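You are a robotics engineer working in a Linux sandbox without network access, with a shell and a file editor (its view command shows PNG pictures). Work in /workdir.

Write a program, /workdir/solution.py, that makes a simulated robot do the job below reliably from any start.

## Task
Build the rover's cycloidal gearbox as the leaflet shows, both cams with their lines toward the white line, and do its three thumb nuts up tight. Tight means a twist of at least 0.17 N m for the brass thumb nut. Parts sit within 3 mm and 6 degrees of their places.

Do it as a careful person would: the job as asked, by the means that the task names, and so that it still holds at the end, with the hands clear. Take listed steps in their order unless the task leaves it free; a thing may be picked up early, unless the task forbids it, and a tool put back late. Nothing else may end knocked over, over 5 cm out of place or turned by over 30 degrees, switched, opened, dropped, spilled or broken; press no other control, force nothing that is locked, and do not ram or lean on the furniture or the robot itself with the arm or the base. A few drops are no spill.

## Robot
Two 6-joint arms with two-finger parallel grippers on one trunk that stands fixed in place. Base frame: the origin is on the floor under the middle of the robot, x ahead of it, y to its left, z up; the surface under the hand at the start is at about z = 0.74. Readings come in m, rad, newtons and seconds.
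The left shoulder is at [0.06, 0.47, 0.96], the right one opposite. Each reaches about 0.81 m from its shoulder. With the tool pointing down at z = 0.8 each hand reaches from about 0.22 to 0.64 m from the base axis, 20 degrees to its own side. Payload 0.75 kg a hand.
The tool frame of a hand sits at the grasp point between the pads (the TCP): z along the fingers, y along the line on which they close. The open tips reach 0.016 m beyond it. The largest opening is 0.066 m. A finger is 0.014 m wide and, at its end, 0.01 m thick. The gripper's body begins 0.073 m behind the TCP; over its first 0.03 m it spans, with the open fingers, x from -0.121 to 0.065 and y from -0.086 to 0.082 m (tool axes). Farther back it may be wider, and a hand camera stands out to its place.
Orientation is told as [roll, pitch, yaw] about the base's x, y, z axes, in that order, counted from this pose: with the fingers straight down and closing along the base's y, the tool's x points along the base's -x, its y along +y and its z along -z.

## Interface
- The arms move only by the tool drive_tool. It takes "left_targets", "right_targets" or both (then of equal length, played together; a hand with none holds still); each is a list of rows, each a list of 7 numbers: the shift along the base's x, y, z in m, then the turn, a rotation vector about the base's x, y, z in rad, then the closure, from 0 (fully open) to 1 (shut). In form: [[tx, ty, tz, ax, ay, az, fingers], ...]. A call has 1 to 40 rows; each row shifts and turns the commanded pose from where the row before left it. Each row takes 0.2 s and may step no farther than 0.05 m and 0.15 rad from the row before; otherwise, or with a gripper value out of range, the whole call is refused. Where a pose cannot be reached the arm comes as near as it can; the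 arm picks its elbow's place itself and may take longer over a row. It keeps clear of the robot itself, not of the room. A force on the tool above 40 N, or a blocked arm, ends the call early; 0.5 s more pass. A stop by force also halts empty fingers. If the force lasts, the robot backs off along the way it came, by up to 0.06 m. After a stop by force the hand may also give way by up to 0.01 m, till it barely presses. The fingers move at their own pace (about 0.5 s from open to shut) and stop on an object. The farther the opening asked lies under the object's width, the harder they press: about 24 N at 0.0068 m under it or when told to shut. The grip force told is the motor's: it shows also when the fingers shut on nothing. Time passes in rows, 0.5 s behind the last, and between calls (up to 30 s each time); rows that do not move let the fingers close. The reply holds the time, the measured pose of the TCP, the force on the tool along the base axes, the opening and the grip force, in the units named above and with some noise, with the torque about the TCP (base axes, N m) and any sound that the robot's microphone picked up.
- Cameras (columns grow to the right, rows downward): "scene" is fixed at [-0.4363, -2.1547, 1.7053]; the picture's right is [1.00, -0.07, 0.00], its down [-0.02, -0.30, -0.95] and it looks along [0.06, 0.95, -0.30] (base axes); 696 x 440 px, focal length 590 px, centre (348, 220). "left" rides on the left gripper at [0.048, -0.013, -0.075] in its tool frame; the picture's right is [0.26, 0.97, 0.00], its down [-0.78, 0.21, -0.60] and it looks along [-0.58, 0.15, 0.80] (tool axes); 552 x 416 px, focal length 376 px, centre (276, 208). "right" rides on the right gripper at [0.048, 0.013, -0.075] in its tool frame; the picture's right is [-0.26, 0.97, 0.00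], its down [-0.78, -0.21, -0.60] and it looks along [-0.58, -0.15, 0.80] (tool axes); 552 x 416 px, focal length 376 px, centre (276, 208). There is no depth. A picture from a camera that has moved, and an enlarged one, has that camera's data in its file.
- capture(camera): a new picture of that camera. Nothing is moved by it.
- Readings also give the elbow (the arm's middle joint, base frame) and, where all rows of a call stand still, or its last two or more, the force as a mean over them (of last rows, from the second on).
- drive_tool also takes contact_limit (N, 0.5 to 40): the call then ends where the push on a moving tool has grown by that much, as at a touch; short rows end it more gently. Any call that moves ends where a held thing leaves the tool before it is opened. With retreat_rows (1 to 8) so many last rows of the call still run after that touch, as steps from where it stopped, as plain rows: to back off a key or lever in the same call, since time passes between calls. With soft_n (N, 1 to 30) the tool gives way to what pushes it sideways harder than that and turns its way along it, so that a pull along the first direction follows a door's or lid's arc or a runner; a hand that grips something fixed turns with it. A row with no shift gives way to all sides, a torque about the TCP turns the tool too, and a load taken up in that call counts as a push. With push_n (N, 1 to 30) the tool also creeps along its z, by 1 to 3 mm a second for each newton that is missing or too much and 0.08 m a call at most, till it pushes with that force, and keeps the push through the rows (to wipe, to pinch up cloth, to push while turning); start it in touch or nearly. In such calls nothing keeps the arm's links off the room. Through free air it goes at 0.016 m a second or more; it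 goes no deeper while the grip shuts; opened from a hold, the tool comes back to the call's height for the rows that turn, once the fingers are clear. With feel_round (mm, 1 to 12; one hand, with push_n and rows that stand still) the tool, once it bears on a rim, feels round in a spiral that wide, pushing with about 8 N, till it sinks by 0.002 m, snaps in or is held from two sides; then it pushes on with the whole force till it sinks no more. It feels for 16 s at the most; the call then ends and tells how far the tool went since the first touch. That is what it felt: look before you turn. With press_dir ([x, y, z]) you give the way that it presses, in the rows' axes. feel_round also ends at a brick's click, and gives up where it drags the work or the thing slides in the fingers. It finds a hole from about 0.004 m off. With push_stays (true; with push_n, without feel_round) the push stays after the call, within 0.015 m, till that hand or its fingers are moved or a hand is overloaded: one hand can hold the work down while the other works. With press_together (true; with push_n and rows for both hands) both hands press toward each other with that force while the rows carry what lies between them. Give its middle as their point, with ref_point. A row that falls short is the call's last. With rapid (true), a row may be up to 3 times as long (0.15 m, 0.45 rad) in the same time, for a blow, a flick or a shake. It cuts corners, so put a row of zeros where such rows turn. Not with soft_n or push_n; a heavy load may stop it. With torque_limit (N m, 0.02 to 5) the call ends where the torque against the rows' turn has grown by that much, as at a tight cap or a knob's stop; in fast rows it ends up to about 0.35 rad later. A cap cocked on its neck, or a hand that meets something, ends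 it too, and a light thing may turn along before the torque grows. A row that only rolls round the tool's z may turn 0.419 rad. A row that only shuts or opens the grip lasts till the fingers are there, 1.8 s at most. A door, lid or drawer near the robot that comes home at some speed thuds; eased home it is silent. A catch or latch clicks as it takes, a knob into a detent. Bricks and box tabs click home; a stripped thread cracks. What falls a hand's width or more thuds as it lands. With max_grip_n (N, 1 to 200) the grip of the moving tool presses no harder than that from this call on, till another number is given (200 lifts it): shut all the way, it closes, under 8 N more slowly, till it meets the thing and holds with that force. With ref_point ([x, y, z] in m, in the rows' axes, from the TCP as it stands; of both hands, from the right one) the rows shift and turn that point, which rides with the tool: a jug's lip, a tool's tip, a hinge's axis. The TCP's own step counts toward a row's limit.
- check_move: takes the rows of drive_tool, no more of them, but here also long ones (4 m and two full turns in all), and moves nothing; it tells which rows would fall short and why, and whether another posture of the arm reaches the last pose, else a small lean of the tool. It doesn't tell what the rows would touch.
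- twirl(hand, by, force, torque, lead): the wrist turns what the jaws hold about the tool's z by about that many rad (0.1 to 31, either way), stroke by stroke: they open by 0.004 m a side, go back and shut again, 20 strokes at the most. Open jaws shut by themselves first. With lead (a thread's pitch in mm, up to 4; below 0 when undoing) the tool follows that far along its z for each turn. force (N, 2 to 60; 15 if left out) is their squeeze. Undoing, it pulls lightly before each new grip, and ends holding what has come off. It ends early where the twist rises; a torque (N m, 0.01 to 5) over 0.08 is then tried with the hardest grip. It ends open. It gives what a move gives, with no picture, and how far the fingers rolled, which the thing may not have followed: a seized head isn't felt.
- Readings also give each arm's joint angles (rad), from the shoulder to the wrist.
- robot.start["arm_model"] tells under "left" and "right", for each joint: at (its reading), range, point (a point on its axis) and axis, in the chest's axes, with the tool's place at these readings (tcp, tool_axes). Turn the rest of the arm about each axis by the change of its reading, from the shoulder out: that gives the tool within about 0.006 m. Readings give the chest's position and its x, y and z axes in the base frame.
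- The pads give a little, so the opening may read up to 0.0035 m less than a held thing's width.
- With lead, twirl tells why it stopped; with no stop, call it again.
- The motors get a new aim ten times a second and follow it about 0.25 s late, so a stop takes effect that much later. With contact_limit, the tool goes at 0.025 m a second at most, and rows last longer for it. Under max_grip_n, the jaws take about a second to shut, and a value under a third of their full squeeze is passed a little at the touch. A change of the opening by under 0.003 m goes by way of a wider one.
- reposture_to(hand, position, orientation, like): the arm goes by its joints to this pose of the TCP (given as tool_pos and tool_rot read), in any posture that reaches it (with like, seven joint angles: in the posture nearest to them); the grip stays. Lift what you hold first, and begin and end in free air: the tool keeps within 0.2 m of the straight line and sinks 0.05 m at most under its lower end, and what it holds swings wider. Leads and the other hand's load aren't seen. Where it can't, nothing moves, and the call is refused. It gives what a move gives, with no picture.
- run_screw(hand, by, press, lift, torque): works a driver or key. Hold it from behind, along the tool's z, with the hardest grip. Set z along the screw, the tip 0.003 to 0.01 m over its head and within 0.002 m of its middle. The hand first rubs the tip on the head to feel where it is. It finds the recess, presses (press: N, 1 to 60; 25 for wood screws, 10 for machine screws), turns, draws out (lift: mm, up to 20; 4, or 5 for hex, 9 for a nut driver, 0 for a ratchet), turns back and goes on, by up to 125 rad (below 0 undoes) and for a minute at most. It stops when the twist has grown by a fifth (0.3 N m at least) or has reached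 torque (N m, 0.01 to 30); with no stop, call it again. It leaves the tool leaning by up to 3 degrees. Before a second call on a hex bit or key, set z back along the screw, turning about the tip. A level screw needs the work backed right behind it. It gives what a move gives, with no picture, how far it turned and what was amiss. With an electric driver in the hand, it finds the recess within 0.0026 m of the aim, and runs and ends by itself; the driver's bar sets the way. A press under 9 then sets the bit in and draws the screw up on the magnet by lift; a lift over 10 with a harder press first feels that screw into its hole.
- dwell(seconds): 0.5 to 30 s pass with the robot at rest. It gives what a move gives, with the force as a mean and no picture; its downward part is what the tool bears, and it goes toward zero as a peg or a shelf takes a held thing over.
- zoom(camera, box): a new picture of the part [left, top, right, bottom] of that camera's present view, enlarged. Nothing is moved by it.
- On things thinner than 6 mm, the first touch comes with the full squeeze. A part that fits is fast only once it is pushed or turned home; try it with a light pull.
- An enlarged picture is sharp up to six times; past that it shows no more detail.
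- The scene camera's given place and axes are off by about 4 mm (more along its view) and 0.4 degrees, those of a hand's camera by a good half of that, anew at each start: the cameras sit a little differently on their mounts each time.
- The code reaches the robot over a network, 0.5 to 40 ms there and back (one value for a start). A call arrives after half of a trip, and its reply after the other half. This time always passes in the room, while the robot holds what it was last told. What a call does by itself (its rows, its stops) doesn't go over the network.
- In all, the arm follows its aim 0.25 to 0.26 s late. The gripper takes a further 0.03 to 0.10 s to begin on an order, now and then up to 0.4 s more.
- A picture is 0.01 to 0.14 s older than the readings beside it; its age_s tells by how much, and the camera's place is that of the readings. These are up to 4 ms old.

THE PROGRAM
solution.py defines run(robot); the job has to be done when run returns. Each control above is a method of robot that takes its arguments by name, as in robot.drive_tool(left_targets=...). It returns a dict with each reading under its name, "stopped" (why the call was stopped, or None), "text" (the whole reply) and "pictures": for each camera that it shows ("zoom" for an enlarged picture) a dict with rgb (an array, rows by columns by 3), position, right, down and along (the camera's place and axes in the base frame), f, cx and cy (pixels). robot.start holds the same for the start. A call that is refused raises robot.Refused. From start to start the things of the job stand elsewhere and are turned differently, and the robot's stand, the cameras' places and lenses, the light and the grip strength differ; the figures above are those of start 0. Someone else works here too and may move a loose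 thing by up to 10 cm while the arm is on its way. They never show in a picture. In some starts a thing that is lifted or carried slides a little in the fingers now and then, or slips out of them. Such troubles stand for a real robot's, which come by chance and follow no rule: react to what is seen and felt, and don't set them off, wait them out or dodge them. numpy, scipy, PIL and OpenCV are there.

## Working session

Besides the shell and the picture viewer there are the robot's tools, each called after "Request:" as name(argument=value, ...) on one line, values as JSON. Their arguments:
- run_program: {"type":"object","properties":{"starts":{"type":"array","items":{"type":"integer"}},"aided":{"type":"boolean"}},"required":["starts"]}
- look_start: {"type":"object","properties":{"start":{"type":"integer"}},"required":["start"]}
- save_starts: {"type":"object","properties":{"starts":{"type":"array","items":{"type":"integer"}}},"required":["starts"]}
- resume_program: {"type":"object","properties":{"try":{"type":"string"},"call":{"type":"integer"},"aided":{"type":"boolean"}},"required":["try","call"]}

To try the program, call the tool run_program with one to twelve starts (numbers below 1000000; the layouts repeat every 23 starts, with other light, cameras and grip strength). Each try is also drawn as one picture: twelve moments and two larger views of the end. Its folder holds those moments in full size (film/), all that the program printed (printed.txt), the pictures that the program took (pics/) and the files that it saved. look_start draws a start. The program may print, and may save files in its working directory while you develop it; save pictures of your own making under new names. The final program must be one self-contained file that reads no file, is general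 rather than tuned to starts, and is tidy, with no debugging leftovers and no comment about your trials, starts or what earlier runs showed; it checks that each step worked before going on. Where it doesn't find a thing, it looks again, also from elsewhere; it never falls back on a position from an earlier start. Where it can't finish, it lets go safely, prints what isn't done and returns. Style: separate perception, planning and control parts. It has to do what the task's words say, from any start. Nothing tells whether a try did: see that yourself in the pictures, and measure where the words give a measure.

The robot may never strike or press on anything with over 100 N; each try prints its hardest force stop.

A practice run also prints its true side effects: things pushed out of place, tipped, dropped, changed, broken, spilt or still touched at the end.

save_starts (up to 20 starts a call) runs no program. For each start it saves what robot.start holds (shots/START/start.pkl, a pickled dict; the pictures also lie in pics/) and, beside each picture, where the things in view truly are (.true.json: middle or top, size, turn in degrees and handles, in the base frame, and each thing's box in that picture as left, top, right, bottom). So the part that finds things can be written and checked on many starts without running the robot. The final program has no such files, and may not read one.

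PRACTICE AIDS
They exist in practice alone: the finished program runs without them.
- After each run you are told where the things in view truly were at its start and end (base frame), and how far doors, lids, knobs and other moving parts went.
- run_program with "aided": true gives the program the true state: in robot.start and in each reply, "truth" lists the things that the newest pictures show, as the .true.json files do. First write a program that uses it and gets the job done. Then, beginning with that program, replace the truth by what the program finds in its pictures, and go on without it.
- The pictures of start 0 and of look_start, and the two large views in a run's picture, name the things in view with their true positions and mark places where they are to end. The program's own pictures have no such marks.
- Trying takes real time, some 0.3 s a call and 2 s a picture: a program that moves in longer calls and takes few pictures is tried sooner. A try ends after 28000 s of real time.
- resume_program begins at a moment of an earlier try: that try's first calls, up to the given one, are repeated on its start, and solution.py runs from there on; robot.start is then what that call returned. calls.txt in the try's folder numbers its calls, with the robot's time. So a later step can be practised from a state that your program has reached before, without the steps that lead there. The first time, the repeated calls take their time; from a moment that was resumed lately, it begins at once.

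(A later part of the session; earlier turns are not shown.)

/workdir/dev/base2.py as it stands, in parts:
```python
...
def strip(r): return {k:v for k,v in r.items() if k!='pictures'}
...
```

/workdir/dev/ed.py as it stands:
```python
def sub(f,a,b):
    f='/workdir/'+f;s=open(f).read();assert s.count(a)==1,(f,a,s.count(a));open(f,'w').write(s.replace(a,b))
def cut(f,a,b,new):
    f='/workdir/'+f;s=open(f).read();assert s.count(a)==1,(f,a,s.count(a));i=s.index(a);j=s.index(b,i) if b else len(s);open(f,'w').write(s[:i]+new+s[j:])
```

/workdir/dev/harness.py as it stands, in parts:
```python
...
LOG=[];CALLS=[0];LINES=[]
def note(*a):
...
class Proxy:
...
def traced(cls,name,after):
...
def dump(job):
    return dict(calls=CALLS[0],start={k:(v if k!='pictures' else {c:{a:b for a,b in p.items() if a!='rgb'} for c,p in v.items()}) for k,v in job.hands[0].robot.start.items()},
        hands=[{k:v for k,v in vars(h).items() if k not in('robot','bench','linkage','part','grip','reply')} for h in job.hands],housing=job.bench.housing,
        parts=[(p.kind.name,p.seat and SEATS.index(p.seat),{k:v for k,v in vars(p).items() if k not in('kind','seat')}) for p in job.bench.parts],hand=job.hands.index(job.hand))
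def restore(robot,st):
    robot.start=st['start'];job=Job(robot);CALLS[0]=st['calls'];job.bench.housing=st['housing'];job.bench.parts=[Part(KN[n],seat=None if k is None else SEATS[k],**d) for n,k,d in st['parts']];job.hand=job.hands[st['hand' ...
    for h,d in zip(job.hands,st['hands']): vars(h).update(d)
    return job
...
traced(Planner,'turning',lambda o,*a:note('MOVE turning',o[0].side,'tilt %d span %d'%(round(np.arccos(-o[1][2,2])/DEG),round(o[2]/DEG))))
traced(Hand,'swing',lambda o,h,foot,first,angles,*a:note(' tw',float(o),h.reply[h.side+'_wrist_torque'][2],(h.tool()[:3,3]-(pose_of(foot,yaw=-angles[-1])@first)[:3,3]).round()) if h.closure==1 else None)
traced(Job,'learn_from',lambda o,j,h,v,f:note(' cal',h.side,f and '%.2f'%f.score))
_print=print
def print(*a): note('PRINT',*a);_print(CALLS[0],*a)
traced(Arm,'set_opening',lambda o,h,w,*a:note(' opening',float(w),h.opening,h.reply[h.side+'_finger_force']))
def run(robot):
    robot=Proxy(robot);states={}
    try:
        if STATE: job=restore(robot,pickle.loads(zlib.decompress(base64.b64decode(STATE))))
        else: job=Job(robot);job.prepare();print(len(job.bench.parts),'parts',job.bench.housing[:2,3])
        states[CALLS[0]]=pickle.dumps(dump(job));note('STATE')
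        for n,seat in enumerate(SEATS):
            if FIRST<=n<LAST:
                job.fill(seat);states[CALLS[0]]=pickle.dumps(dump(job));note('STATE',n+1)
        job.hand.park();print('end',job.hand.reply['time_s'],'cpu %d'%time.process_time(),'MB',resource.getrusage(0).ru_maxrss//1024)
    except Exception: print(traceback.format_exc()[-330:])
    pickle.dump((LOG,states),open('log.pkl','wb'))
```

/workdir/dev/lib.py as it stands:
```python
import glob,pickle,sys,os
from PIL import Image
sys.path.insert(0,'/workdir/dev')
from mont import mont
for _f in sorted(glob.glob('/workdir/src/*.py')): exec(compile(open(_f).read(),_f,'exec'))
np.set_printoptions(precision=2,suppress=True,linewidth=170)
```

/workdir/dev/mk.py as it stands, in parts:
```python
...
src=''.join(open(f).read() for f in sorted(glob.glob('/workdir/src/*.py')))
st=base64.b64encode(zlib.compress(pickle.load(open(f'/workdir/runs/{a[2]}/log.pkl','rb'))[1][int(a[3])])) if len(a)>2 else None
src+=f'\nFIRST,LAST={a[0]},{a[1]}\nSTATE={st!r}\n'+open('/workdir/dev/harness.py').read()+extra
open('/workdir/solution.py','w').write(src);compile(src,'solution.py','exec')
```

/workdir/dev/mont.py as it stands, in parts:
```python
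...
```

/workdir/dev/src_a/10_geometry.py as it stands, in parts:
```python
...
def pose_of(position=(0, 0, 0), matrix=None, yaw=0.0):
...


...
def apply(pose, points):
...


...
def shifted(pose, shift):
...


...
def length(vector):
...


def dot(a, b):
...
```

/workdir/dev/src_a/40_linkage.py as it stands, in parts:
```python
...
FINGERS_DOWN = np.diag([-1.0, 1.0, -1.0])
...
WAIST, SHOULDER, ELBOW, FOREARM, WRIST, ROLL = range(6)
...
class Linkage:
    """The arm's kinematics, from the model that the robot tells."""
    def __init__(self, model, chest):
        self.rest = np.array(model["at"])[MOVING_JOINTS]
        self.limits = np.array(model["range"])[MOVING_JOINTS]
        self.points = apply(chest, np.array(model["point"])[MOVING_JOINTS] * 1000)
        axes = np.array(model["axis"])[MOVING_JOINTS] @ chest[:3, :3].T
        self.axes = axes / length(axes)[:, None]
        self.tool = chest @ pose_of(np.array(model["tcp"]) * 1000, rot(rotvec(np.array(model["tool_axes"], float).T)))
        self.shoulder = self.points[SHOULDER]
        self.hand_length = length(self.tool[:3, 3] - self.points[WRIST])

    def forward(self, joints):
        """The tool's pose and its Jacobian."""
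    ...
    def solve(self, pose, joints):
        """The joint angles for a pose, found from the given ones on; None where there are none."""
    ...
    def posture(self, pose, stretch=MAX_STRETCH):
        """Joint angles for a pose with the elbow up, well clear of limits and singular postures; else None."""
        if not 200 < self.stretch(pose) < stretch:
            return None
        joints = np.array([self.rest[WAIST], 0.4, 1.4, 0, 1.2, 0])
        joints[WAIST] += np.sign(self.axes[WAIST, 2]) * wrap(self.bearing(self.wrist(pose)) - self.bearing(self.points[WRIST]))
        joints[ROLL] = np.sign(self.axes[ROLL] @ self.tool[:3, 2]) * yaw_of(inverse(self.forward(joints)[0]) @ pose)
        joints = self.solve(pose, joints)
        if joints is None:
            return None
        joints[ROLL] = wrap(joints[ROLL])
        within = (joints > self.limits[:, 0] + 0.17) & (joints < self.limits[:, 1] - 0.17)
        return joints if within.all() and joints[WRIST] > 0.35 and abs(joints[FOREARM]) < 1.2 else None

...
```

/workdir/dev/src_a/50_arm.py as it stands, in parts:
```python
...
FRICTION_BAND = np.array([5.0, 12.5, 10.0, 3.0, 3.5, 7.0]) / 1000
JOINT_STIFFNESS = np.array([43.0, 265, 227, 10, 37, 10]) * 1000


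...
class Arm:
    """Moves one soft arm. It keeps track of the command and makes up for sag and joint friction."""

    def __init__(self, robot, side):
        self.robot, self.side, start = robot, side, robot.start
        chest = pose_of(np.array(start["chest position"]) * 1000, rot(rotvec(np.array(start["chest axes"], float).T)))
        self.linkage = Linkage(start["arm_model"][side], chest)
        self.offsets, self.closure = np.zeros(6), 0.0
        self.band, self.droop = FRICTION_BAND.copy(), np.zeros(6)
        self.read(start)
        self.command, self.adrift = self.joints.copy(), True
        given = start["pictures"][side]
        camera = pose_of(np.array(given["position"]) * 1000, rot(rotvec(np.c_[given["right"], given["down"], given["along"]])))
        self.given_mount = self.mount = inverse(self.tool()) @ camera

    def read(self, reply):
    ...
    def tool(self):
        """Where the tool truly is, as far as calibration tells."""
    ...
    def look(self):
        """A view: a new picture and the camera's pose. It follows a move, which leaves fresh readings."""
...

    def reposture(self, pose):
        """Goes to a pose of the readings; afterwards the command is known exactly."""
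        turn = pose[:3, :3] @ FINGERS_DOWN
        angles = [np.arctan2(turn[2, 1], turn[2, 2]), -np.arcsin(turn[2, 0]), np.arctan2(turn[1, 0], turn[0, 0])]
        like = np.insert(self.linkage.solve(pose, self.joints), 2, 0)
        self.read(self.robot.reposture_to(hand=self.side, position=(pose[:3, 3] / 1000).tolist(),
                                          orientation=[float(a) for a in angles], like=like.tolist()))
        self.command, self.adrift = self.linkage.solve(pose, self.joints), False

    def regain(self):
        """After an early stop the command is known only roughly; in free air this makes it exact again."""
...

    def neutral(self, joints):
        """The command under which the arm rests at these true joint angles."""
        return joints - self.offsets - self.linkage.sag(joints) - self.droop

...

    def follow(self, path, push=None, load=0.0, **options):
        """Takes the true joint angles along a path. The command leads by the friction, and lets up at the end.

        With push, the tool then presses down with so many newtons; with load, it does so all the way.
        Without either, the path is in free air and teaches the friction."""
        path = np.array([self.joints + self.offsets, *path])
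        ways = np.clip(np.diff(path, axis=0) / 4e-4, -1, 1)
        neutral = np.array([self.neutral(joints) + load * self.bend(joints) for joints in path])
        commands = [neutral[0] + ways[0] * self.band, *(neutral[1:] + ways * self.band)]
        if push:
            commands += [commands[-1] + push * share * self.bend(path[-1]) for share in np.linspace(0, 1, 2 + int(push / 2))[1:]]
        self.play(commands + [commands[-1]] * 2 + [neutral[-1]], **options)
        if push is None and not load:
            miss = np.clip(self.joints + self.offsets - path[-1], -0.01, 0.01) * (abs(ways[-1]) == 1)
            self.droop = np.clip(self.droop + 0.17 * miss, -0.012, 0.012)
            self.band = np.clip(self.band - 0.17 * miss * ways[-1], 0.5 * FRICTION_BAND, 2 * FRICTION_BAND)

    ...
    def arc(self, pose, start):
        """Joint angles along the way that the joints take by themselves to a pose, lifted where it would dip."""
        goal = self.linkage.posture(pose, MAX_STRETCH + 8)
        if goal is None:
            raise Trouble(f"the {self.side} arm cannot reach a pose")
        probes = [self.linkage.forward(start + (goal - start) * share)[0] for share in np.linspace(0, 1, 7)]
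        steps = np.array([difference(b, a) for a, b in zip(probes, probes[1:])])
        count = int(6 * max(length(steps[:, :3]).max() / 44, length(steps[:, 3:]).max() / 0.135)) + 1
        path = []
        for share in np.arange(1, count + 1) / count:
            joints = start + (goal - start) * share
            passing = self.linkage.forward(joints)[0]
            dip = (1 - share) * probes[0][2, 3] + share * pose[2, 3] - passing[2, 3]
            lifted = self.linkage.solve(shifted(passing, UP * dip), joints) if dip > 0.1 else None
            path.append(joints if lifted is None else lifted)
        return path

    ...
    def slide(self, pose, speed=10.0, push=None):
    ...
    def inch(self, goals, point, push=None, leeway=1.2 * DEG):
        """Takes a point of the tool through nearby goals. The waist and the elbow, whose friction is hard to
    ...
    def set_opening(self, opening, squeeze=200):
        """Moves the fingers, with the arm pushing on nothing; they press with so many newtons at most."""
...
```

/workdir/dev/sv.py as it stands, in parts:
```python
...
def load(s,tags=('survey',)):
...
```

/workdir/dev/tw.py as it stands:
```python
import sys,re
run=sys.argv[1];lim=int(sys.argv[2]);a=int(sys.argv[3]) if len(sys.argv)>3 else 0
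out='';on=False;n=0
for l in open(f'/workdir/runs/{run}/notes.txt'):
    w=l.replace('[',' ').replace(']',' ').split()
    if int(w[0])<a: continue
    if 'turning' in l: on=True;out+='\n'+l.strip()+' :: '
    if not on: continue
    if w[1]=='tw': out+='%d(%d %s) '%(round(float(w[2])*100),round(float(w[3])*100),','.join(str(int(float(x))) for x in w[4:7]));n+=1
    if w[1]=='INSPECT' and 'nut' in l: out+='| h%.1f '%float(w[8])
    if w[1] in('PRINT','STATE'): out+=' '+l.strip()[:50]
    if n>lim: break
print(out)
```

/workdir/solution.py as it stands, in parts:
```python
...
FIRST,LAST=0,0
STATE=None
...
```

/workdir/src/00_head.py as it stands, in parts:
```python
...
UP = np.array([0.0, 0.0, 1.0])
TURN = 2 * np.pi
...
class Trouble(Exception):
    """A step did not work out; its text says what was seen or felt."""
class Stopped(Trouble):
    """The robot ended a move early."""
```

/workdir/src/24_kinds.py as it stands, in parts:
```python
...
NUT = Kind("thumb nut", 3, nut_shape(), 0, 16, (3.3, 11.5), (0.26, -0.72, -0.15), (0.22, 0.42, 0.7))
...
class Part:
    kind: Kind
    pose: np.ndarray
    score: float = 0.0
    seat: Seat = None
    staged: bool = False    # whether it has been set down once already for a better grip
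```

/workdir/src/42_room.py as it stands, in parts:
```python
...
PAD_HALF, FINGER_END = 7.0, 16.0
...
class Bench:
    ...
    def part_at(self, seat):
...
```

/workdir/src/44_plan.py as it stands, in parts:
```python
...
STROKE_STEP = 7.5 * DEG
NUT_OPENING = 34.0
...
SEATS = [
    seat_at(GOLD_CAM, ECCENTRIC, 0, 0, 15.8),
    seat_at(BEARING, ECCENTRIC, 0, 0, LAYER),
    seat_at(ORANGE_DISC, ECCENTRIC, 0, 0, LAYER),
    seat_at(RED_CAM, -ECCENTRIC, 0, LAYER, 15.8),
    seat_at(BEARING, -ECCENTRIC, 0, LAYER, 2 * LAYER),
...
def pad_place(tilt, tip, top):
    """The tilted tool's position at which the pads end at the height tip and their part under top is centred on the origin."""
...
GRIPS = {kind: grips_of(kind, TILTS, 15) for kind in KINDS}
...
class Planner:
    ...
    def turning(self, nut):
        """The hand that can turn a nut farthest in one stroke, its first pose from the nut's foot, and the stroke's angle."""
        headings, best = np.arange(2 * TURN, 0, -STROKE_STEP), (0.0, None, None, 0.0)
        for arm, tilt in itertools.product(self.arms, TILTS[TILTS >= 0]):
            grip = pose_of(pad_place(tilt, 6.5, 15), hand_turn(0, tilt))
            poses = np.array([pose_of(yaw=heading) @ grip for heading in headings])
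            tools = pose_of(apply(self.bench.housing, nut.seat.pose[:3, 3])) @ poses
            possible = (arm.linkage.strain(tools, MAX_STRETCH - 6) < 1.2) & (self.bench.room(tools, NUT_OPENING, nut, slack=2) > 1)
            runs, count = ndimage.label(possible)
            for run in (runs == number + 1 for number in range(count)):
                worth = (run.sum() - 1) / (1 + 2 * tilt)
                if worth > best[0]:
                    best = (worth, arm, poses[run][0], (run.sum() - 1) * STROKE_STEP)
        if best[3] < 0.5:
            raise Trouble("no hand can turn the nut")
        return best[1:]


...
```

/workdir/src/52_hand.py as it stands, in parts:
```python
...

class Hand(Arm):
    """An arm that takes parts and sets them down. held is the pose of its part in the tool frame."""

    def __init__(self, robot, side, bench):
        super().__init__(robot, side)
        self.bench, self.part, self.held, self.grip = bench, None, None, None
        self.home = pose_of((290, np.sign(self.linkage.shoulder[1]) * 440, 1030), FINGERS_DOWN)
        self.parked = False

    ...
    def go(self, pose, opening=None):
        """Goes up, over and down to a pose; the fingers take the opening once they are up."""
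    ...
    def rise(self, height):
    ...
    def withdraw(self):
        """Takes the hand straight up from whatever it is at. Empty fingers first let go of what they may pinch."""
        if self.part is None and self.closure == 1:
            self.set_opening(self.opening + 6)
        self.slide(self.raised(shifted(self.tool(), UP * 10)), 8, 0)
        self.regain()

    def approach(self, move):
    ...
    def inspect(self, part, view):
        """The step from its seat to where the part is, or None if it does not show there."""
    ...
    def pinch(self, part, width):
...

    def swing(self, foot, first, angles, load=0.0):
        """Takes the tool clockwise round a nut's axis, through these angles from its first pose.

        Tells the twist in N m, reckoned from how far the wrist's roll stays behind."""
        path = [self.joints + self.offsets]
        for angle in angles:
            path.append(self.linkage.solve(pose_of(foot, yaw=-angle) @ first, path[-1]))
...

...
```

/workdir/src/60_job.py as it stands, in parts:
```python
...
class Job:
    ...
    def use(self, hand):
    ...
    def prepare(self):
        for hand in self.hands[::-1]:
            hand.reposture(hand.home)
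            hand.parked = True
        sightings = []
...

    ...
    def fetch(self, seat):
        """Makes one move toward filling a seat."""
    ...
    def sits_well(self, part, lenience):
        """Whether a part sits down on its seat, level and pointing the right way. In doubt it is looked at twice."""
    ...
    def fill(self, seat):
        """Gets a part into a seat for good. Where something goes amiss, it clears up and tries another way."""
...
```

```bash
cd /workdir/dev; python - <<'E'
from ed import *
f='src/50_arm.py'
sub(f,'JOINT_STIFFNESS = np.array([43.0, 265, 227, 10, 37, 10]) * 1000\n','JOINT_STIFFNESS = np.array([43.0, 265, 227, 10, 37, 20]) * 1000\nTRUSTED_CALLS = 8\n')
sub(f,'''    """Moves one soft arm. It keeps track of the command and makes up for sag and joint friction."""
''','''    """Moves one soft arm. It keeps track of the command and makes up for sag and joint friction.

    Rows only shift the command, and it creeps off; so it is set outright every few calls and after each stop."""
''')
sub(f,'self.command, self.adrift = self.joints.copy(), True','self.command, self.trusted = self.joints.copy(), 0')
cut(f,'    def reposture(self, pose):','    def neutral(self','''    def receive(self, reply):
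        self.read(reply)
        if reply["stopped"] or "out of reach" in reply["text"]:
            self.command, self.trusted = self.neutral(self.joints + self.offsets), 0
            raise Stopped(f"the {self.side} arm ended a move early: {reply['stopped'] or 'it fell short of a pose'}")

    def reposture(self, command):
        """Sets the command outright to these joint angles."""
        pose = self.linkage.forward(command)[0]
        turn = pose[:3, :3] @ FINGERS_DOWN
        angles = [np.arctan2(turn[2, 1], turn[2, 2]), -np.arcsin(turn[2, 0]), np.arctan2(turn[1, 0], turn[0, 0])]
        try:
            reply = self.robot.reposture_to(hand=self.side, position=(pose[:3, 3] / 1000).tolist(),
                                            orientation=[float(a) for a in angles], like=np.insert(command, 2, 0).tolist())
        except self.robot.Refused:
            return
        self.command, self.trusted = command, TRUSTED_CALLS
        self.receive(reply)

    def play(self, commands, **options):
        """Sends joint commands, one a row where the step allows it."""
        if self.trusted <= 0:
            self.reposture(self.command)
        poses = [self.linkage.forward(joints)[0] for joints in [self.command, *commands]]
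        rows = []
        for step in (difference(b, a) for a, b in zip(poses, poses[1:])):
            count = int(max(length(step[:3]) / 49, length(step[3:]) / 0.148)) + 1
            rows += [[*(step[:3] / 1000 / count).tolist(), *(step[3:] / count).tolist(), float(self.closure)]] * count
        for first in range(0, len(rows), 40):
            self.trusted -= 1
            self.receive(self.robot.drive_tool(**{f"{self.side}_targets": rows[first:first + 40]}, **options))
        self.command = np.array(commands[-1])

''')
sub(f,'def follow(self, path, push=None, load=0.0, **options):','def follow(self, path, push=None, load=0.0, let_up=True):')
sub(f,'self.play(commands + [commands[-1]] * 2 + [neutral[-1]], **options)','self.play(commands + [commands[-1]] * 2 + [neutral[-1]] * let_up)')
f='src/52_hand.py'
sub(f,'''UP * 10)), 8, 0)
        self.regain()
''','''UP * 10)), 8, 0)
''')
cut(f,'    def swing(self',None,'''    def swing(self, foot, first, angles, push=None, load=0.0):
        """Takes the tool clockwise round a nut's axis, through these angles from its first pose.

        Tells the twist in N m with the wrist's own friction, reckoned from how far the roll stays behind."""
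        path = [self.joints + self.offsets]
        for angle in angles:
            path.append(self.linkage.solve(pose_of(foot, yaw=-angle) @ first, path[-1]))
            if path[-1] is None:
                raise Trouble(f"the {self.side} arm cannot follow the nut round")
        self.follow(path[1:], push, load, let_up=False)
        return (self.command - self.joints)[ROLL] * self.linkage.roll_sense * JOINT_STIFFNESS[ROLL] / 1000 / -first[2, 2]

    def straddle(self, goal):
        """Puts the open pads where the goal has them."""
        pads = UP * FINGER_END
        for _ in range(3):
            if length(apply(self.tool(), pads) - apply(goal, pads)) < 1.5:
                return
            self.inch([goal], pads, 0)

    def stroke(self, nut, foot, angle, piece, step, friction, load):
        """Grips the nut and turns it piece by piece, until it resists or the pads wander. Tells the turn and the last twist."""
        self.pinch(nut, GRIPS[NUT][0].width)
        first = shifted(self.tool(), -foot)
        stops = np.linspace(0, angle, int(np.ceil(angle / piece)) + 1)
        for begin, end in zip(stops, stops[1:]):
            twist = self.swing(foot - UP * end / TURN, first, steps(begin, end, step), 0, load) - friction
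            wander = length((self.tool() - pose_of(foot, yaw=-end) @ first)[:2, 3])
            if twist > RESISTING or wander > 3.5:
                break
        self.set_opening(NUT_OPENING)
        return end, twist

    def screw_down(self, nut, first, span):
        """Turns a nut down stroke by stroke, then tightens it with slow strokes until the pads slip on it each time."""
        foot = nut.pose[:3, 3]
        self.go(pose_of(foot + UP * 22) @ first, NUT_OPENING)
        self.slide(pose_of(foot) @ first, 6, 0)
        angle, twist, firm, down = 0.0, 0.0, 0, 0.0
        while firm < 4 and down < 2 * TURN:
            probing = twist > RESISTING
            start = (span - PROBE) / 2 if probing else RUN_UP
            friction = self.swing(foot, first, [*steps(angle, start - RUN_UP, STROKE_STEP), *steps(start - RUN_UP, start, RUN_UP / 2)])
            misfit = self.inspect(nut, self.look())
            if misfit is None or nut.turned > 14 * TURN:
                raise Trouble("a nut does not run down its stud")
            height = np.clip(misfit[2], 0, nut.seat.thread)
            foot = nut.pose[:3, 3] - misfit[:3] + UP * height
            self.straddle(pose_of(foot, yaw=-start) @ first)
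            free = min(height, nut.seat.thread - nut.turned / TURN) > 3
            if probing:
                turn, twist = self.stroke(nut, foot, PROBE, PROBE, 0.03, friction, 0)
            else:
                turn, twist = self.stroke(nut, foot, span - start, TURN if free else 0.6, STROKE_STEP, friction, 4.0 * (height > 5.5))
            angle, nut.turned = start + turn, nut.turned + turn
            firm = firm + 1 if probing and twist > TIGHT and not free else 0
            down = down + turn if height < 1.2 else down / 2
        self.rise(22)
        if height > 2.5:
            raise Trouble("a nut jams before it is down")
''')
sub(f,'''class Hand(Arm):''','''RUN_UP, PROBE = 0.1, 0.36
RESISTING, TIGHT = 0.2, 0.22


def steps(start, end, step):
    return np.linspace(start, end, int(np.ceil(abs(end - start) / step - 1e-6)) + 1)[1:]


class Hand(Arm):''')
f='src/50_arm.py'
sub(f,'''        steps = np.array([difference(b, a) for a, b in zip(probes, probes[1:])])
        count = int(6 * max(length(steps[:, :3]).max() / 44, length(steps[:, 3:]).max() / 0.135)) + 1''','''        strides = np.array([difference(b, a) for a, b in zip(probes, probes[1:])])
        count = int(6 * max(length(strides[:, :3]).max() / 44, length(strides[:, 3:]).max() / 0.135)) + 1''')
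f='src/40_linkage.py'
sub(f,'''        self.shoulder = self.points[SHOULDER]
''','''        self.shoulder, self.roll_sense = self.points[SHOULDER], np.sign(self.axes[ROLL] @ self.tool[:3, 2])
''')
sub(f,'joints[ROLL] = np.sign(self.axes[ROLL] @ self.tool[:3, 2]) * yaw_of','joints[ROLL] = self.roll_sense * yaw_of')
sub('src/24_kinds.py','''for a better grip
''','''for a better grip
    turned: float = 0.0     # how far the fingers have turned it on its thread
''')
sub('src/60_job.py','hand.reposture(hand.home)','hand.reposture(hand.linkage.posture(hand.home))')
sub('src/44_plan.py','pad_place(tilt, 6.5, 15)','pad_place(tilt, 5.0, 15)')
f='dev/harness.py'
sub(f,'''traced(Hand,'swing',lambda o,h,foot,first,angles,*a:note(' tw',float(o),h.reply[h.side+'_wrist_torque'][2],(h.tool()[:3,3]-(pose_of(foot,yaw=-angles[-1])@first)[:3,3]).round()) if h.closure==1 else None)''',
'''traced(Hand,'swing',lambda o,h,foot,first,angles,*a:note(' tw' if h.closure==1 else ' op',float(o),float(np.dot(h.reply[h.side+'_wrist_torque'],h.tool()[:3,2])),(h.tool()[:3,3]-(pose_of(foot,yaw=-angles[-1])@first)[:3,3]).round(),float(angles[-1])))
traced(Hand,'stroke',lambda o,h,n,*a:note(' stroke',float(o[0]),float(o[1]),float(n.turned/TURN)))''')
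sub(f,'''def print(*a): note('PRINT',*a);_print(CALLS[0],*a)''','''NP=[0]
def print(*a):
    note('PRINT',*a);NP[0]+=1
    if NP[0]<7 or a[0]=='end' or 'Traceback' in str(a[0]) or 'Not done' in str(a[0]): _print(CALLS[0],' '.join(map(str,a)).replace('Trying again: ','').replace(' ended a move early','')[:(85 if str(a[0]).startswith(('Trying','While')) else 330)])''')
sub(f,'''        if STATE: job=restore(robot,pickle.loads(zlib.decompress(base64.b64decode(STATE))))''','''        if STATE: job=restore(robot,pick_state(robot))''')
sub(f,'''def run(robot):''','''def pick_state(robot):
    S=[pickle.loads(zlib.decompress(base64.b64decode(s))) for s in STATE];st=robot.start
    def gap(s):
        h=s['hands'][s['hand']];side=h['side'];p=st['pictures'].get(side) if st.get('pictures') else None
        T=Linkage(s['start']['arm_model'][side],pose_of((0,0,960))).forward(h['joints'])[0]
        return length(np.array(p['position'])*1000-(T@h['given_mount'])[:3,3]) if p else length(np.array(st[side+'_tool_pos'])*1000-T[:3,3]) if side+'_tool_pos' in st else 1e9
    g=[gap(s) for s in S];note('RESUME',np.array(g));return S[int(np.argmin(g))]
def run(robot):''')
sub(f,'''            if FIRST<=n<LAST:
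                job.fill(seat);states[CALLS[0]]''','''            if FIRST<=n<LAST and n>=getattr(job,'n',0):
                job.fill(seat);job.n=n+1;states[CALLS[0]]''')
sub(f,"hand=job.hands.index(job.hand))","hand=job.hands.index(job.hand),n=getattr(job,'n',0))")
sub(f,"job.hand=job.hands[st['hand']]\n","job.hand=job.hands[st['hand']];job.n=st.get('n',sum(p.seat is not None for p in job.bench.parts))\n")
sub('dev/mk.py',"st=base64.b64encode(zlib.compress(pickle.load(open(f'/workdir/runs/{a[2]}/log.pkl','rb'))[1][int(a[3])])) if len(a)>2 else None","st=[base64.b64encode(zlib.compress(pickle.load(open(f'/workdir/runs/{r}/log.pkl','rb'))[1][int(c)])) for r,c in zip(a[2::2],a[3::2])]")
open('/workdir/dev/tw.py','w').write('''import sys,re
run=sys.argv[1];lim=int(sys.argv[2]);a=int(sys.argv[3]) if len(sys.argv)>3 else 0
out='';on=False;n=0;f=0
for l in open(f'/workdir/runs/{run}/notes.txt'):
    w=l.replace('[',' ').replace(']',' ').split()
    if not w or not w[0].isdigit() or int(w[0])<a: continue
    if 'turning' in l: on=True;out+='\\n'+l.strip()+' :: '
    if not on: continue
    m=lambda:','.join(str(int(float(x))) for x in w[4:7])
    if w[1]=='op': f=float(w[2]);out+='| f%d(%s) '%(round(f*100),m());n+=1
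    if w[1]=='tw': out+='%d(%s) '%(round((float(w[2])-f)*100),m())
    if w[1]=='inch': out+='i '
    if w[1]=='INSPECT' and 'nut' in l: out+='h%.1f '%float(w[8])
    if w[1] in('PRINT','STATE'): out+=' '+l.strip()[:70]
    if n>lim: break
print(out)
''')
E
cd ..; python dev/mk.py 15 16 033_start2 370 033_start5 397 033_start9 437; grep -n "regain\|adrift" src/*
```

```text
(no output)
```

Request:
resume_program(try="033_start2", call=370)

```text
start 2: the program ran to its end; ended at 1775 s after 481 calls; force stops 0; side effects: none; picture: runs/035_start2/film.png
truly, at the start (base frame, m): gold cam middle [0.521, 0.011, 0.744], turned 159.0 degrees; ball bearing middle [0.311, 0.227, 0.744], turned -4.0 degrees; orange lobed disc middle [0.534, 0.255, 0.744], turned 12.0 degrees; red cam middle [0.469, -0.22, 0.744], turned -19.0 degrees; ball bearing middle [0.378, -0.255, 0.744], turned 85.0 degrees; blue lobed disc middle [0.304, -0.284, 0.744], turned -112.0 degrees; white roller middle [0.367, 0.311, 0.751], turned -167.0 degrees; white roller middle [0.435, 0.126, 0.751], turned 0.0 degrees; white roller middle [0.327, 0.167, 0.751], turned 9.0 degrees; white roller middle [0.288, -0.142, 0.751], turned 135.0 degrees; white roller middle [0.514, -0.056, 0.751], turned -162.0 degrees; white roller middle [0.522, 0.334, 0.751], turned 3.0 degrees; output hub middle [0.315, 0.073, 0.763], turned -178.0 degrees; green gearbox cover middle [0.498, -0.336, 0.744], turned -99.0 degrees; brass thumb nut middle [0.531, -0.146, 0.748], turned 50.0 degrees; brass thumb nut middle [0.281, -0.359, 0.748], turned 124.0 degrees
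truly, at the end (base frame, m): gold cam middle [0.408, -0.098, 0.804], turned -94.0 degrees; ball bearing middle [0.4, -0.098, 0.819], turned -110.0 degrees; orange lobed disc middle [0.401, -0.097, 0.8], turned 94.0 degrees; blue lobed disc middle [0.4, -0.098, 0.814], turned 36.0 degrees; white roller middle [0.363, -0.092, 0.807], turned -61.0 degrees; white roller middle [0.383, -0.066, 0.815], turned -26.0 degrees; white roller middle [0.43, -0.124, 0.807], turned -127.0 degrees; white roller middle [0.4, -0.138, 0.807], turned -176.0 degrees; white roller middle [0.417, -0.065, 0.815], turned -150.0 degrees; white roller middle [0.37, -0.124, 0.807], turned -117.0 degrees; output hub middle [0.4, -0.1, 0.831], turned 155.0 degrees; green gearbox cover middle [0.389, -0.1, 0.832], turned -90.0 degrees; brass thumb nut middle [0.531, -0.146, 0.748], turned 50.0 degrees; brass thumb nut middle [0.281, -0.359, 0.748], turned 124.0 degrees; brass thumb nut middle [0.43, -0.152, 0.836], turned 135.0 degrees; gearbox leaflet middle [0.727, -0.118, 0.873], turned -79.0 degrees
772 a nut does not run down its stud.
778 a nut does not run down its stud.
785 a nut does not run down its stud.
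791 a nut does not run down its stud.
798 a nut does not run down its stud.
804 a nut does not run down its stud.
```

Request:
resume_program(try="033_start9", call=437)

```text
start 9: the program ran to its end; ended at 1478 s after 313 calls; force stops 0; side effects: none; picture: runs/036_start9/film.png
truly, at the start (base frame, m): gold cam middle [0.351, 0.038, 0.744], turned -59.0 degrees; ball bearing middle [0.379, -0.08, 0.744], turned -158.0 degrees; orange lobed disc middle [0.525, 0.405, 0.744], turned 57.0 degrees; red cam middle [0.608, -0.127, 0.744], turned 27.0 degrees; ball bearing middle [0.537, -0.115, 0.744], turned -133.0 degrees; blue lobed disc middle [0.403, -0.229, 0.744], turned 87.0 degrees; white roller middle [0.454, 0.359, 0.751], turned 22.0 degrees; white roller middle [0.372, 0.25, 0.751], turned 106.0 degrees; white roller middle [0.407, 0.324, 0.751], turned 169.0 degrees; white roller middle [0.374, 0.204, 0.751], turned 27.0 degrees; white roller middle [0.434, 0.407, 0.751], turned 80.0 degrees; white roller middle [0.572, 0.242, 0.751], turned -76.0 degrees; white roller middle [0.527, 0.319, 0.751], turned -152.0 degrees; output hub middle [0.432, 0.471, 0.763], turned -92.0 degrees; green gearbox cover middle [0.517, -0.291, 0.744], turned 90.0 degrees; brass thumb nut middle [0.598, 0.369, 0.748], turned -17.0 degrees
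truly, at the end (base frame, m): green gearbox cover middle [0.505, 0.06, 0.822], turned 150.0 degrees; brass thumb nut middle [0.53, -0.002, 0.834], turned -103.0 degrees; solder reel middle [0.26, -0.755, 0.755], turned -110.0 degrees
750 end 1478.4 cpu 41 MB 215
```

```bash
cd /workdir/dev; python tw.py 036_start9 70 | cut -c1-3500; python tw.py 035_start2 30 | cut -c1-2500
```

```text
454 MOVE turning right tilt 36 span 90 :: | f23(0,-1,-6) h5.9 i i i 3(0,0,0) | f28(1,-1,-4) h5.4 i -30(0,0,1) | f36(0,0,-2) h4.8 i -37(0,-1,0) | f33(0,-1,-3) h4.9 i i -13(0,0,0) | f25(0,0,-3) h5.1 i i -30(0,0,0) | f43(-1,0,-1) h4.9 -29(0,0,0) | f40(0,-1,-1) h4.4 i -28(0,0,1) | f18(0,0,-2) h4.1 i i 7(0,0,0) | f1(0,1,-1) h4.3 i i 21(0,0,1) | f38(0,0,0) h4.1 -53(0,0,0) | f13(1,0,-1) h3.6 -18(0,0,1) | f24(-1,0,0) h4.0 -17(0,0,0) | f24(1,0,0) h3.1 i -2(0,0,1) | f18(1,1,0) h3.2 -2(0,0,1) | f27(-1,0,0) h2.8 2(0,0,0) -26(0,1,0) -28(0,0,0) | f39(0,0,1) h2.4 i -49(0,0,0) -38(0,0,0) -17(0,0,0) | f-5(0,0,0) h2.7 10(0,0,0) -6(0,0,0) 21(0,0,1) | f19(0,1,2) h2.4 i i i 16(0,0,0) | f23(1,-1,-1) h1.9 11(0,0,0) -51(0,0,0) -30(0,0,1) | f35(0,-1,-1) h1.6 -32(0,0,0) -5(0,0,1) -23(0,0,0) | f11(2,-1,-1) h1.3 i i i 5(0,0,0) -34(0,0,0) 4(0,0,1) | f15(-1,1,0) h1.8 12(0,0,0) -9(0,0,0) -7(0,0,0) | f10(1,-1,0) h1.2 46(0,0,0) | f26(-1,1,1) h1.2 i -24(0,0,0) | f27(-1,0,0) h1.1 -25(0,0,0) -57(0,1,0) -14(0,1,0) | f-7(0,0,-2) h0.6 26(0,0,0) | f-1(1,0,1) h0.7 21(0,0,0) | f27(0,0,-2) h0.4 i -15(0,0,0) | f27(0,-1,-1) h0.5 i i -9(0,0,0) -14(0,0,1) -18(0,0,1) | f7(0,0,0) h0.5 25(0,0,0) | f41(-1,1,2) h0.2 i i -9(0,0,0) | f9(0,-1,-1) h-0.1 i 16(0,0,0) 9(0,0,0) -3(-1,-1,0) | f22(0,0,-1) h-0.2 27(0,1,0) | f26(0,1,1) h-0.2 15(-1,0,0) | f12(0,-1,-1) h-0.1 35(0,0,0) | f36(1,0,2) h0.2 i i 3(0,0,0) | f14(-1,0,-1) h-0.3 -4(0,0,0) -2(0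,0,1) 28(-1,0,1) | f12(1,0,2) h0.1 i 13(0,0,0) | f21(-1,0,-3) h0.0 i 10(0,1,0) -8(-1,0,1) 12(-1,0,1) | f21(0,0,-1) h-0.0 38(0,0,1) | f33(0,0,1) h-0.2 -25(0,0,0)  748 STATE 16 750 PRINT end 1478.40 cpu 41 MB 215

395 MOVE turning right tilt 0 span 307 :: | f8(-1,1,1) h7.2 3(0,0,0) | f9(0,2,1) h6.0 i 6(0,0,0) | f13(-1,2,-1) h5.4 i -7(0,0,0) | f17(0,3,1) h4.8 i i -8(0,0,0) | f2(-1,1,1) h4.2 i 14(0,-1,0) | f17(0,2,2) h2.6 i 1(0,0,0) -1(-1,1,0) 4(0,2,0) 0(1,1,0) 6(3,1,0) 0(2,-1,0) -1(1,-1,0) 7(0,2,0) 3(1,1,1) | f-3(0,1,1) h3.1 26(0,0,0) | f8(0,1,0) h2.5 i 10(0,0,0) | f3(0,2,-2) h2.7 i 21(0,0,0) | f13(0,2,-1) h2.4 i 4(0,0,0) | f8(0,1,-1) h3.1 i i i 18(-1,0,0) 15(0,0,0) 4(0,1,0) 19(1,1,0) 28(2,1,0) | f19(0,1,1) h2.8 i i i -4(0,0,0) | f30(0,2,-2) h3.1 i i 0(-1,1,0) -1(0,0,0) -17(0,2,0) -1(2,2,0) 1(2,1,0) 5(2,-1,0) -8(0,-1,0) -5(-1,2,0) -11(2,6,0) | f13(-1,2,-1) h3.0 i -3(-1,0,0) 5(-1,1,0) 18(0,2,0) 29(4,7,0) | f-5(1,1,-2) h2.5 i i 27(0,0,0) | f0(0,1,-2) h2.6 i i 8(0,0,0) | f25(0,0,-3) h2.1 i i -8(1,0,0) -16(0,0,0) -3(0,1,0) 3(1,1,0) 14(1,-1,0) 14(0,-1,0) 14(1,-1,1) -4(0,0,0) -2(1,2,1) | f11(1,2,-2) h2.7 i i i 5(0,0,0) 5(0,-1,0) 9(0,2,0) 20(1,1,0) 22(2,0,0) | f9(0,1,1) h2.5 13(0,0,0) | f26(0,1,0) h3.0 -13(-1,1,0) -7(1,0,0) -1(0,2,0) 7(2,2,0) 7(2,0,0) 11(3,-1,0) 1(3,-3,0) | f15(1,1,1) h3.0 10(-1,1,0) 17(0,1,0) 8(0,1,1) 20(2,1,0) | f0(0,1,1) h2.5 i 14(0,0,0) | f7(0,1,-3) h2.8 i i 21(0,0,0) | f11(1,1,-2) h2.3 i 12(0,0,0) | f25(0,1,-2) h3.0 i 9(-1,1,0) -3(1,-1,0) 9(0,1,0) 7(1,1,0) 13(2,0,0) 0(3,-1,0) -4(2,-2,0) 1(0,0,1) -6(0,0,1) | f7(-1,1,-2) h2.9 i i 11(0,0,0) 16(0,-1,0) 31(0,2,0) | f17(1,1,-2) h2.4 i -5(0,0,0) | f20(-1,1,-3) h2.6 i -1(-1,1,0) 5(-1,3,1) 12(1,3,1) 11(2,1,1) 17(3,0,0) 10(1,-1,1) 17(2,-2,1) 3(0,0,0) 7(0,-1,0) | f-1(1,1,1) h2.6 i 4(0,0,0) 19(0,0,0) 36(0,1,0) | f18(1,1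,-1) h2.9 i 6(0,0,0) | f9(1,2,-1) 
```

```bash
cd /workdir/dev; cat > tq.py <<'E'
import sys
run=sys.argv[1];out=''
for l in open(f'/workdir/runs/{run}/notes.txt'):
    w=l.replace('[',' ').replace(']',' ').split()
    if len(w)<4: continue
    if w[1]=='op': out+='| %d/%d : '%(round(float(w[2])*100),round(-float(w[3])*100))
    if w[1]=='tw': out+='%d/%d '%(round(float(w[2])*100),round(-float(w[3])*100))
    if w[1]=='INSPECT' and 'nut' in l: out+='h%.1f '%float(w[8])
print(out[:int(sys.argv[2])])
E
python tq.py 036_start9 3000; python tq.py 035_start2 1500; python - <<'E'
from lib import *
L,st=pickle.load(open('/workdir/runs/035_start2/log.pkl','rb'))
for e in L:
    if e[0]=='call' and 404<e[1]<424 and e[2]!='capture':
        o=e[4];k=e[3];print(e[1],e[2][:5],len(k.get('right_targets',[])),o['right_joint angles'],o['right_tool_rot'],o['right_wrist_torque'],'%.1f'%o['time_s'], np.round(k['like'],3) if 'like' in k else np.round(np.sum(k['right_targets'],0)[3:6],3))
E
```

```text
h6.1 | 23/8 : h5.9 26/13 | 28/9 : h5.4 -2/1 | 36/6 : h4.8 -1/-7 | 33/6 : h4.9 20/0 | 25/6 : h5.1 -5/-6 | 43/6 : h4.9 14/-3 | 40/9 : h4.4 12/9 | 18/9 : h4.1 25/-1 | 1/9 : h4.3 22/-2 | 38/9 : h4.1 -15/-1 | 13/2 : h3.6 -5/-5 | 24/5 : h4.0 7/12 | 24/6 : h3.1 22/8 | 18/3 : h3.2 16/5 | 27/6 : h2.8 29/-2 1/-2 -1/7 | 39/1 : h2.4 -10/-6 1/-2 22/2 | -5/4 : h2.7 5/-1 -11/-3 16/-1 | 19/4 : h2.4 35/17 | 23/8 : h1.9 34/-2 -28/-3 -7/3 | 35/4 : h1.6 3/-5 30/-5 12/7 | 11/3 : h1.3 16/-5 -23/-10 15/-2 | 15/3 : h1.8 27/-2 6/-10 8/-6 | 10/1 : h1.2 56/-4 | 26/3 : h1.2 2/-4 | 27/8 : h1.1 2/-4 -30/-7 13/0 | -7/-2 : h0.6 19/-2 | -1/6 : h0.7 20/-6 | 27/2 : h0.4 12/11 | 27/12 : h0.5 18/-4 13/-6 9/-6 | 7/6 : h0.5 32/8 | 41/0 : h0.2 32/12 | 9/3 : h-0.1 25/-4 18/-5 6/9 | 22/5 : h-0.2 49/4 | 26/-1 : h-0.2 41/19 | 12/3 : h-0.1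 47/17 | 36/7 : h0.2 39/20 | 14/8 : h-0.3 10/10 12/21 42/31 | 12/2 : h0.1 25/21 | 21/3 : h0.0 31/19 13/22 33/25 | 21/11 : h-0.0 59/22 | 33/5 : h-0.2 8/6 
h7.8 | 8/8 : h7.2 11/12 | 9/15 : h6.0 15/10 | 13/13 : h5.4 6/12 | 17/13 : h4.8 9/13 | 2/7 : h4.2 16/15 | 17/9 : h2.6 18/23 16/30 21/24 17/25 23/17 17/16 16/22 24/19 20/19 | -3/5 : h3.1 23/18 | 8/16 : h2.5 18/20 | 3/7 : h2.7 24/34 | 13/5 : h2.4 17/19 | 8/14 : h3.1 26/28 23/26 12/20 27/32 36/45 | 19/8 : h2.8 15/25 | 30/14 : h3.1 30/31 29/30 13/24 29/35 31/44 35/41 22/39 25/42 19/34 | 13/11 : h3.0 10/24 18/25 31/19 42/52 | -5/1 : h2.5 22/26 | 0/8 : h2.6 8/25 | 25/14 : h2.1 17/15 9/23 22/25 28/33 39/48 39/46 39/39 21/39 23/32 | 11/12 : h2.7 16/26 16/25 20/30 31/44 33/48 | 9/10 : h2.5 22/18 | 26/11 : h3.0 13/18 19/22 25/28 33/34 33/45 37/41 27/42 | 15/3 : h3.0 25/27 32/23 23/26 35/33 | 0/12 : h2.5 14/21 | 7/6 : h2.8 28/26 | 11/4 : h2.3 23/29 | 25/14 : h3.0 34/24 22/30 34/35 32/45 38/46 25/38 21/30 26/33 19/23 | 7/12 : h2.9 18/27 23/29 38/35 | 17/14 : h2.4 12/28 | 20/10 : h2.6 19/23 25/31 32/40 31/51 37/37 30/33 37/40 23/27 27/26 | -1/16 : h2.6 3/23 18/31 35/38 | 18/11 : h2.9 24/30 | 9/13 : h2.7 25/25 24/28 35/36 | 9/11 : h2.3 17/31 | 17/13 : h2.5 14/11 32/30 37/45 42/48 | 11/11 : h2.4 33/32 | 11/12 : h2.4 25/36 | 15/12 : h3.0 9/18 16/32 31/45 29/42 31/40 28/32 21/28 28/30 13/21 | 12/13 : h2.9 16/22 24/38 | 8/9 : h2.5 19/25 23/37 23/40 36/50 | 9/7 : h2.4 h3.2 | 8/8 : h2.9 h3.4 | 14/6 : h2.8 h3.3 | 17/9 : h3.0 h3.1 | 15/5 : h2.7 h3.1 | 15/13 : h2.5 h3.1 | 10/14 : h2.8 h3.0 | 6/5 : h2.5 h2.9 | 8/11 : h3.0 h3.4 | 11/13 : h2.8 h2.8 | 8/6 : h2.8 h3.3 | 13/11 : h2.7 h3.0 | 16/14 : h2.7 
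405 drive 40 [0.728, 0.593, 0.0, 1.393, -0.051, 1.168, -2.37] [0.041, 0.023, 3.119] [-0.03, -0.02, -0.07] 919.6 [-0.2   0.13  5.1 ]
406 drive 6 [0.728, 0.593, 0.0, 1.393, -0.051, 1.166, -2.538] [0.045, 0.017, -2.997] [0.08, -0.09, 0.15] 921.3 [-0.01  0.    0.15]
408 repos 0 [0.728, 0.593, 0.0, 1.393, -0.051, 1.169, -2.538] [0.045, 0.016, -2.998] [0.06, -0.15, 0.14] 922.8 [ 0.73  0.57  0.    1.38 -0.05  1.17 -2.53]
409 drive 5 [0.728, 0.599, 0.0, 1.391, -0.058, 1.178, -2.531] [0.057, 0.009, -3.002] [-0.02, 0.01, 0.06] 924.3 [-0.01 -0.    0.01]
410 drive 2 [0.728, 0.599, 0.0, 1.389, -0.056, 1.176, -2.531] [0.055, 0.009, -3.002] [0.05, 0.0, 0.13] 925.3 [-0.01  0.   -0.  ]
411 drive 40 [0.73, 0.593, 0.0, 1.401, -0.063, 1.159, 2.473] [0.035, -0.047, -1.721] [0.08, -0.03, 0.13] 933.9 [ 0.16 -0.13 -5.  ]
412 drive 4 [0.73, 0.595, 0.0, 1.401, -0.063, 1.162, 2.735] [0.045, -0.038, -1.983] [0.12, -0.04, 0.1] 935.3 [ 0.01 -0.01 -0.26]
413 drive 2 [0.731, 0.599, 0.0, 1.4, -0.063, 1.166, 2.738] [0.044, -0.046, -1.984] [0.09, -0.04, 0.06] 936.2 [ 0.01 -0.01  0.  ]
414 drive 40 [0.73, 0.595, 0.0, 1.396, -0.051, 1.169, -2.372] [0.047, 0.016, 3.123] [-0.09, -0.01, -0.07] 945.0 [-0.2   0.12  5.1 ]
415 drive 6 [0.73, 0.595, 0.0, 1.396, -0.049, 1.162, -2.539] [0.044, 0.012, -2.995] [-0.11, 0.02, 0.13] 946.8 [-0.01  0.    0.15]
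417 drive 5 [0.73, 0.595, 0.0, 1.396, -0.058, 1.169, -2.527] [0.054, 0.012, -3.006] [-0.02, 0.09, 0.01] 949.0 [-0.01 -0.01  0.  ]
418 repos 0 [0.73, 0.595, 0.0, 1.396, -0.059, 1.169, -2.527] [0.054, 0.014, -3.004] [-0.01, 0.07, -0.11] 949.7 [ 0.73  0.58  0.    1.38 -0.06  1.17 -2.53]
419 drive 2 [0.73, 0.595, 0.0, 1.396, -0.059, 1.169, -2.525] [0.056, 0.014, -3.004] [0.04, 0.08, 0.08] 950.6 [-0.    0.01 -0.01]
420 drive 40 [0.728, 0.592, 0.0, 1.405, -0.059, 1.157, 2.473] [0.035, -0.044, -1.723] [0.12, 0.04, 0.06] 959.3 [ 0.2 -0.1 -5. ]
421 drive 4 [0.728, 0.593, 0.0, 1.403, -0.059, 1.159, 2.74] [0.045, -0.035, -1.99] [0.17, 0.21, 0.12] 960.6 [ 0.01 -0.01 -0.26]
422 drive 2 [0.73, 0.593, 0.0, 1.403, -0.061, 1.157, 2.744] [0.047, -0.035, -1.99] [0.12, -0.02, 0.09] 961.5 [ 0. -0. -0.]
423 drive 40 [0.73, 0.593, 0.0, 1.395, -0.049, 1.168, -2.374] [0.042, 0.021, 3.122] [-0.05, -0.01, -0.08] 970.1 [-0.2   0.13  5.11]
```

```bash
cd /workdir; cat > dev/x10.py <<'E'
def run(robot):
    robot=Proxy(robot);job=restore(robot,pick_state(robot));seat=SEATS[15]
    def snd(o): return [l[:230] for l in o['text'].split('\n') if not l.startswith(('left','right','chest','time','stops'))] or ''
    try:
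        while job.bench.part_at(seat) is None: job.fetch(seat)
        nut=job.bench.part_at(seat);job.sits_well(nut,1);h,first,span=job.planner.turning(nut);job.use(h);foot=nut.pose[:3,3]
        h.go(pose_of(foot+UP*22)@first,NUT_OPENING);h.slide(pose_of(foot)@first,6,0);angle=0
        def ready(start):
            nonlocal foot
            h.swing(foot,first,[*steps(angle,start-RUN_UP,STROKE_STEP),*steps(start-RUN_UP,start,RUN_UP/2)]);m=h.inspect(nut,h.look());foot=nut.pose[:3,3]-m[:3]+UP*np.clip(m[2],0,7);h.straddle(pose_of(foot,yaw=-start)@first);return m[2]
        for k in range(8):
            ht=ready(0.1);turn,tw=h.stroke(nut,foot,span-0.1,TURN if k<5 else 1.3,STROKE_STEP,5,4.0*(ht>5.5));angle=0.1+turn
        _print('height',ht)
        def tz(o): return -np.dot(o[h.side+'_wrist_torque'],h.tool()[:3,2])
        for lim,step in ((0.05,0.03),(0.15,0.03),(0.25,0.03),(0.35,0.03),(0.5,0.03),(0.15,0.1),(0.3,0.1)):
            ready(2.5);h.pinch(nut,24.4);T=h.tool();z=h.linkage.forward(h.command)[0][:3,2]
            o=robot.drive_tool(**{h.side+'_targets':[[0,0,0,*(z*step).tolist(),1.0]]*int(0.75/step)},torque_limit=lim);h.read(o);h.trusted=0;h.command=h.neutral(h.joints+h.offsets)
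            a=-difference(h.tool(),T)[5];angle=2.5+a;_print(lim,step,'turned %.2f tz %.2f'%(a,tz(o)),o[h.side+'_finger_force'],snd(o));h.set_opening(NUT_OPENING)
        for tq in (0.2,0.35,0.6):
            ready(2.5);T=h.tool();o=robot.twirl(hand=h.side,by=1.0,force=60,torque=tq,lead=1.0);h.read(o);h.trusted=0;h.command=h.neutral(h.joints+h.offsets)
            a=-difference(h.tool(),T)[5];angle=2.5+a;_print('twirl',tq,'%.2f'%a,(h.tool()-T)[:3,3].round(1),snd(o));h.set_opening(NUT_OPENING)
    except Exception: print(traceback.format_exc()[-330:])
    pickle.dump((LOG,{}),open('log.pkl','wb'))
E
python dev/mk.py 15 16 033_start2 370 dev/x10.py
```

```text
(no output)
```

Request:
resume_program(try="033_start2", call=370)

```text
start 2: the program ran to its end; ended at 1247 s after 172 calls; force stops 0; side effects: none; picture: runs/037_start2/film.png
truly, at the start (base frame, m): gold cam middle [0.521, 0.011, 0.744], turned 159.0 degrees; ball bearing middle [0.311, 0.227, 0.744], turned -4.0 degrees; orange lobed disc middle [0.534, 0.255, 0.744], turned 12.0 degrees; red cam middle [0.469, -0.22, 0.744], turned -19.0 degrees; ball bearing middle [0.378, -0.255, 0.744], turned 85.0 degrees; blue lobed disc middle [0.304, -0.284, 0.744], turned -112.0 degrees; white roller middle [0.367, 0.311, 0.751], turned -167.0 degrees; white roller middle [0.435, 0.126, 0.751], turned 0.0 degrees; white roller middle [0.327, 0.167, 0.751], turned 9.0 degrees; white roller middle [0.288, -0.142, 0.751], turned 135.0 degrees; white roller middle [0.514, -0.056, 0.751], turned -162.0 degrees; white roller middle [0.522, 0.334, 0.751], turned 3.0 degrees; output hub middle [0.315, 0.073, 0.763], turned -178.0 degrees; green gearbox cover middle [0.498, -0.336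, 0.744], turned -99.0 degrees; brass thumb nut middle [0.531, -0.146, 0.748], turned 50.0 degrees; brass thumb nut middle [0.281, -0.359, 0.748], turned 124.0 degrees
truly, at the end (base frame, m): blue lobed disc middle [0.4, -0.098, 0.813], turned 34.0 degrees; white roller middle [0.363, -0.092, 0.807], turned -62.0 degrees; white roller middle [0.43, -0.124, 0.807], turned -131.0 degrees; white roller middle [0.4, -0.138, 0.807], turned -177.0 degrees; white roller middle [0.37, -0.124, 0.807], turned -117.0 degrees; output hub middle [0.401, -0.101, 0.832], turned 155.0 degrees; green gearbox cover middle [0.389, -0.1, 0.832], turned -90.0 degrees; brass thumb nut middle [0.531, -0.146, 0.748], turned 50.0 degrees; brass thumb nut middle [0.281, -0.359, 0.748], turned 124.0 degrees; brass thumb nut middle [0.43, -0.152, 0.836], turned 135.0 degrees; gearbox leaflet middle [0.727, -0.118, 0.873], turned -79.0 degrees
height 3.089154628523943
0.05 0.03 turned 0.02 tz -0.16 29.1 ['stopped in row 3 (right hand): the torque grew by the amount asked; the commanded pose is now the measured one']
0.15 0.03 turned 0.02 tz -0.20 29.5 ['stopped in row 3 (right hand): the torque grew by the amount asked; the commanded pose is now the measured one']
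0.25 0.03 turned 0.73 tz 0.34 28.6 
0.35 0.03 turned 0.74 tz 0.33 29.1 
0.5 0.03 turned 0.73 tz 0.30 29.4 
0.15 0.1 turned 0.05 tz -0.21 28.9 ['stopped in row 3 (right hand): the torque grew by the amount asked; the commanded pose is now the measured one']
0.3 0.1 turned 0.68 tz 0.34 29.1 
twirl 0.2 0.97 [-0.8  0.4  0.5] ['fingers rolled: 0.384', 'strokes: 2', 'stopped: the twist at the wrist rose to the torque asked for']
twirl 0.35 0.50 [0.1 0.8 0. ] ['fingers rolled: 0.506', 'strokes: 2', 'stopped: the twist at the wrist rose to the torque asked for']
twirl 0.6 1.00 [-0.  -0.9  0.3] ['fingers rolled: 0.995', 'strokes: 1']
```

```bash
cd /workdir/dev; python - <<'E'
from lib import *
np.set_printoptions(precision=3)
L,st=pickle.load(open('/workdir/runs/031_start6/log.pkl','rb'))
n=0
for e in L:
    if e[0]=='call' and 'torque_limit' in e[3]:
        n+=1
        if n in(9,10):
            k=e[3];print(e[1],{a:b for a,b in k.items() if 'targets' not in a},e[4]['right_finger_force']);print(np.array(k['right_targets'])*[1000,1000,1000,1,1,1,1])
print(n)
L,st=pickle.load(open('/workdir/runs/037_start2/log.pkl','rb'))
for e in L:
    if e[0]=='call' and ('torque_limit' in e[3] or e[2]=='twirl'): o=e[4];print(e[1],e[2],o['right_wrist_torque'],o['right_force'],o['right_tool_pos'],o['time_s'])
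E
```

```text
204 {'torque_limit': 0.05} 0.1Traceback (most recent call last):
  File "<stdin>", line 9, in <module>
KeyError: 'right_targets'
```

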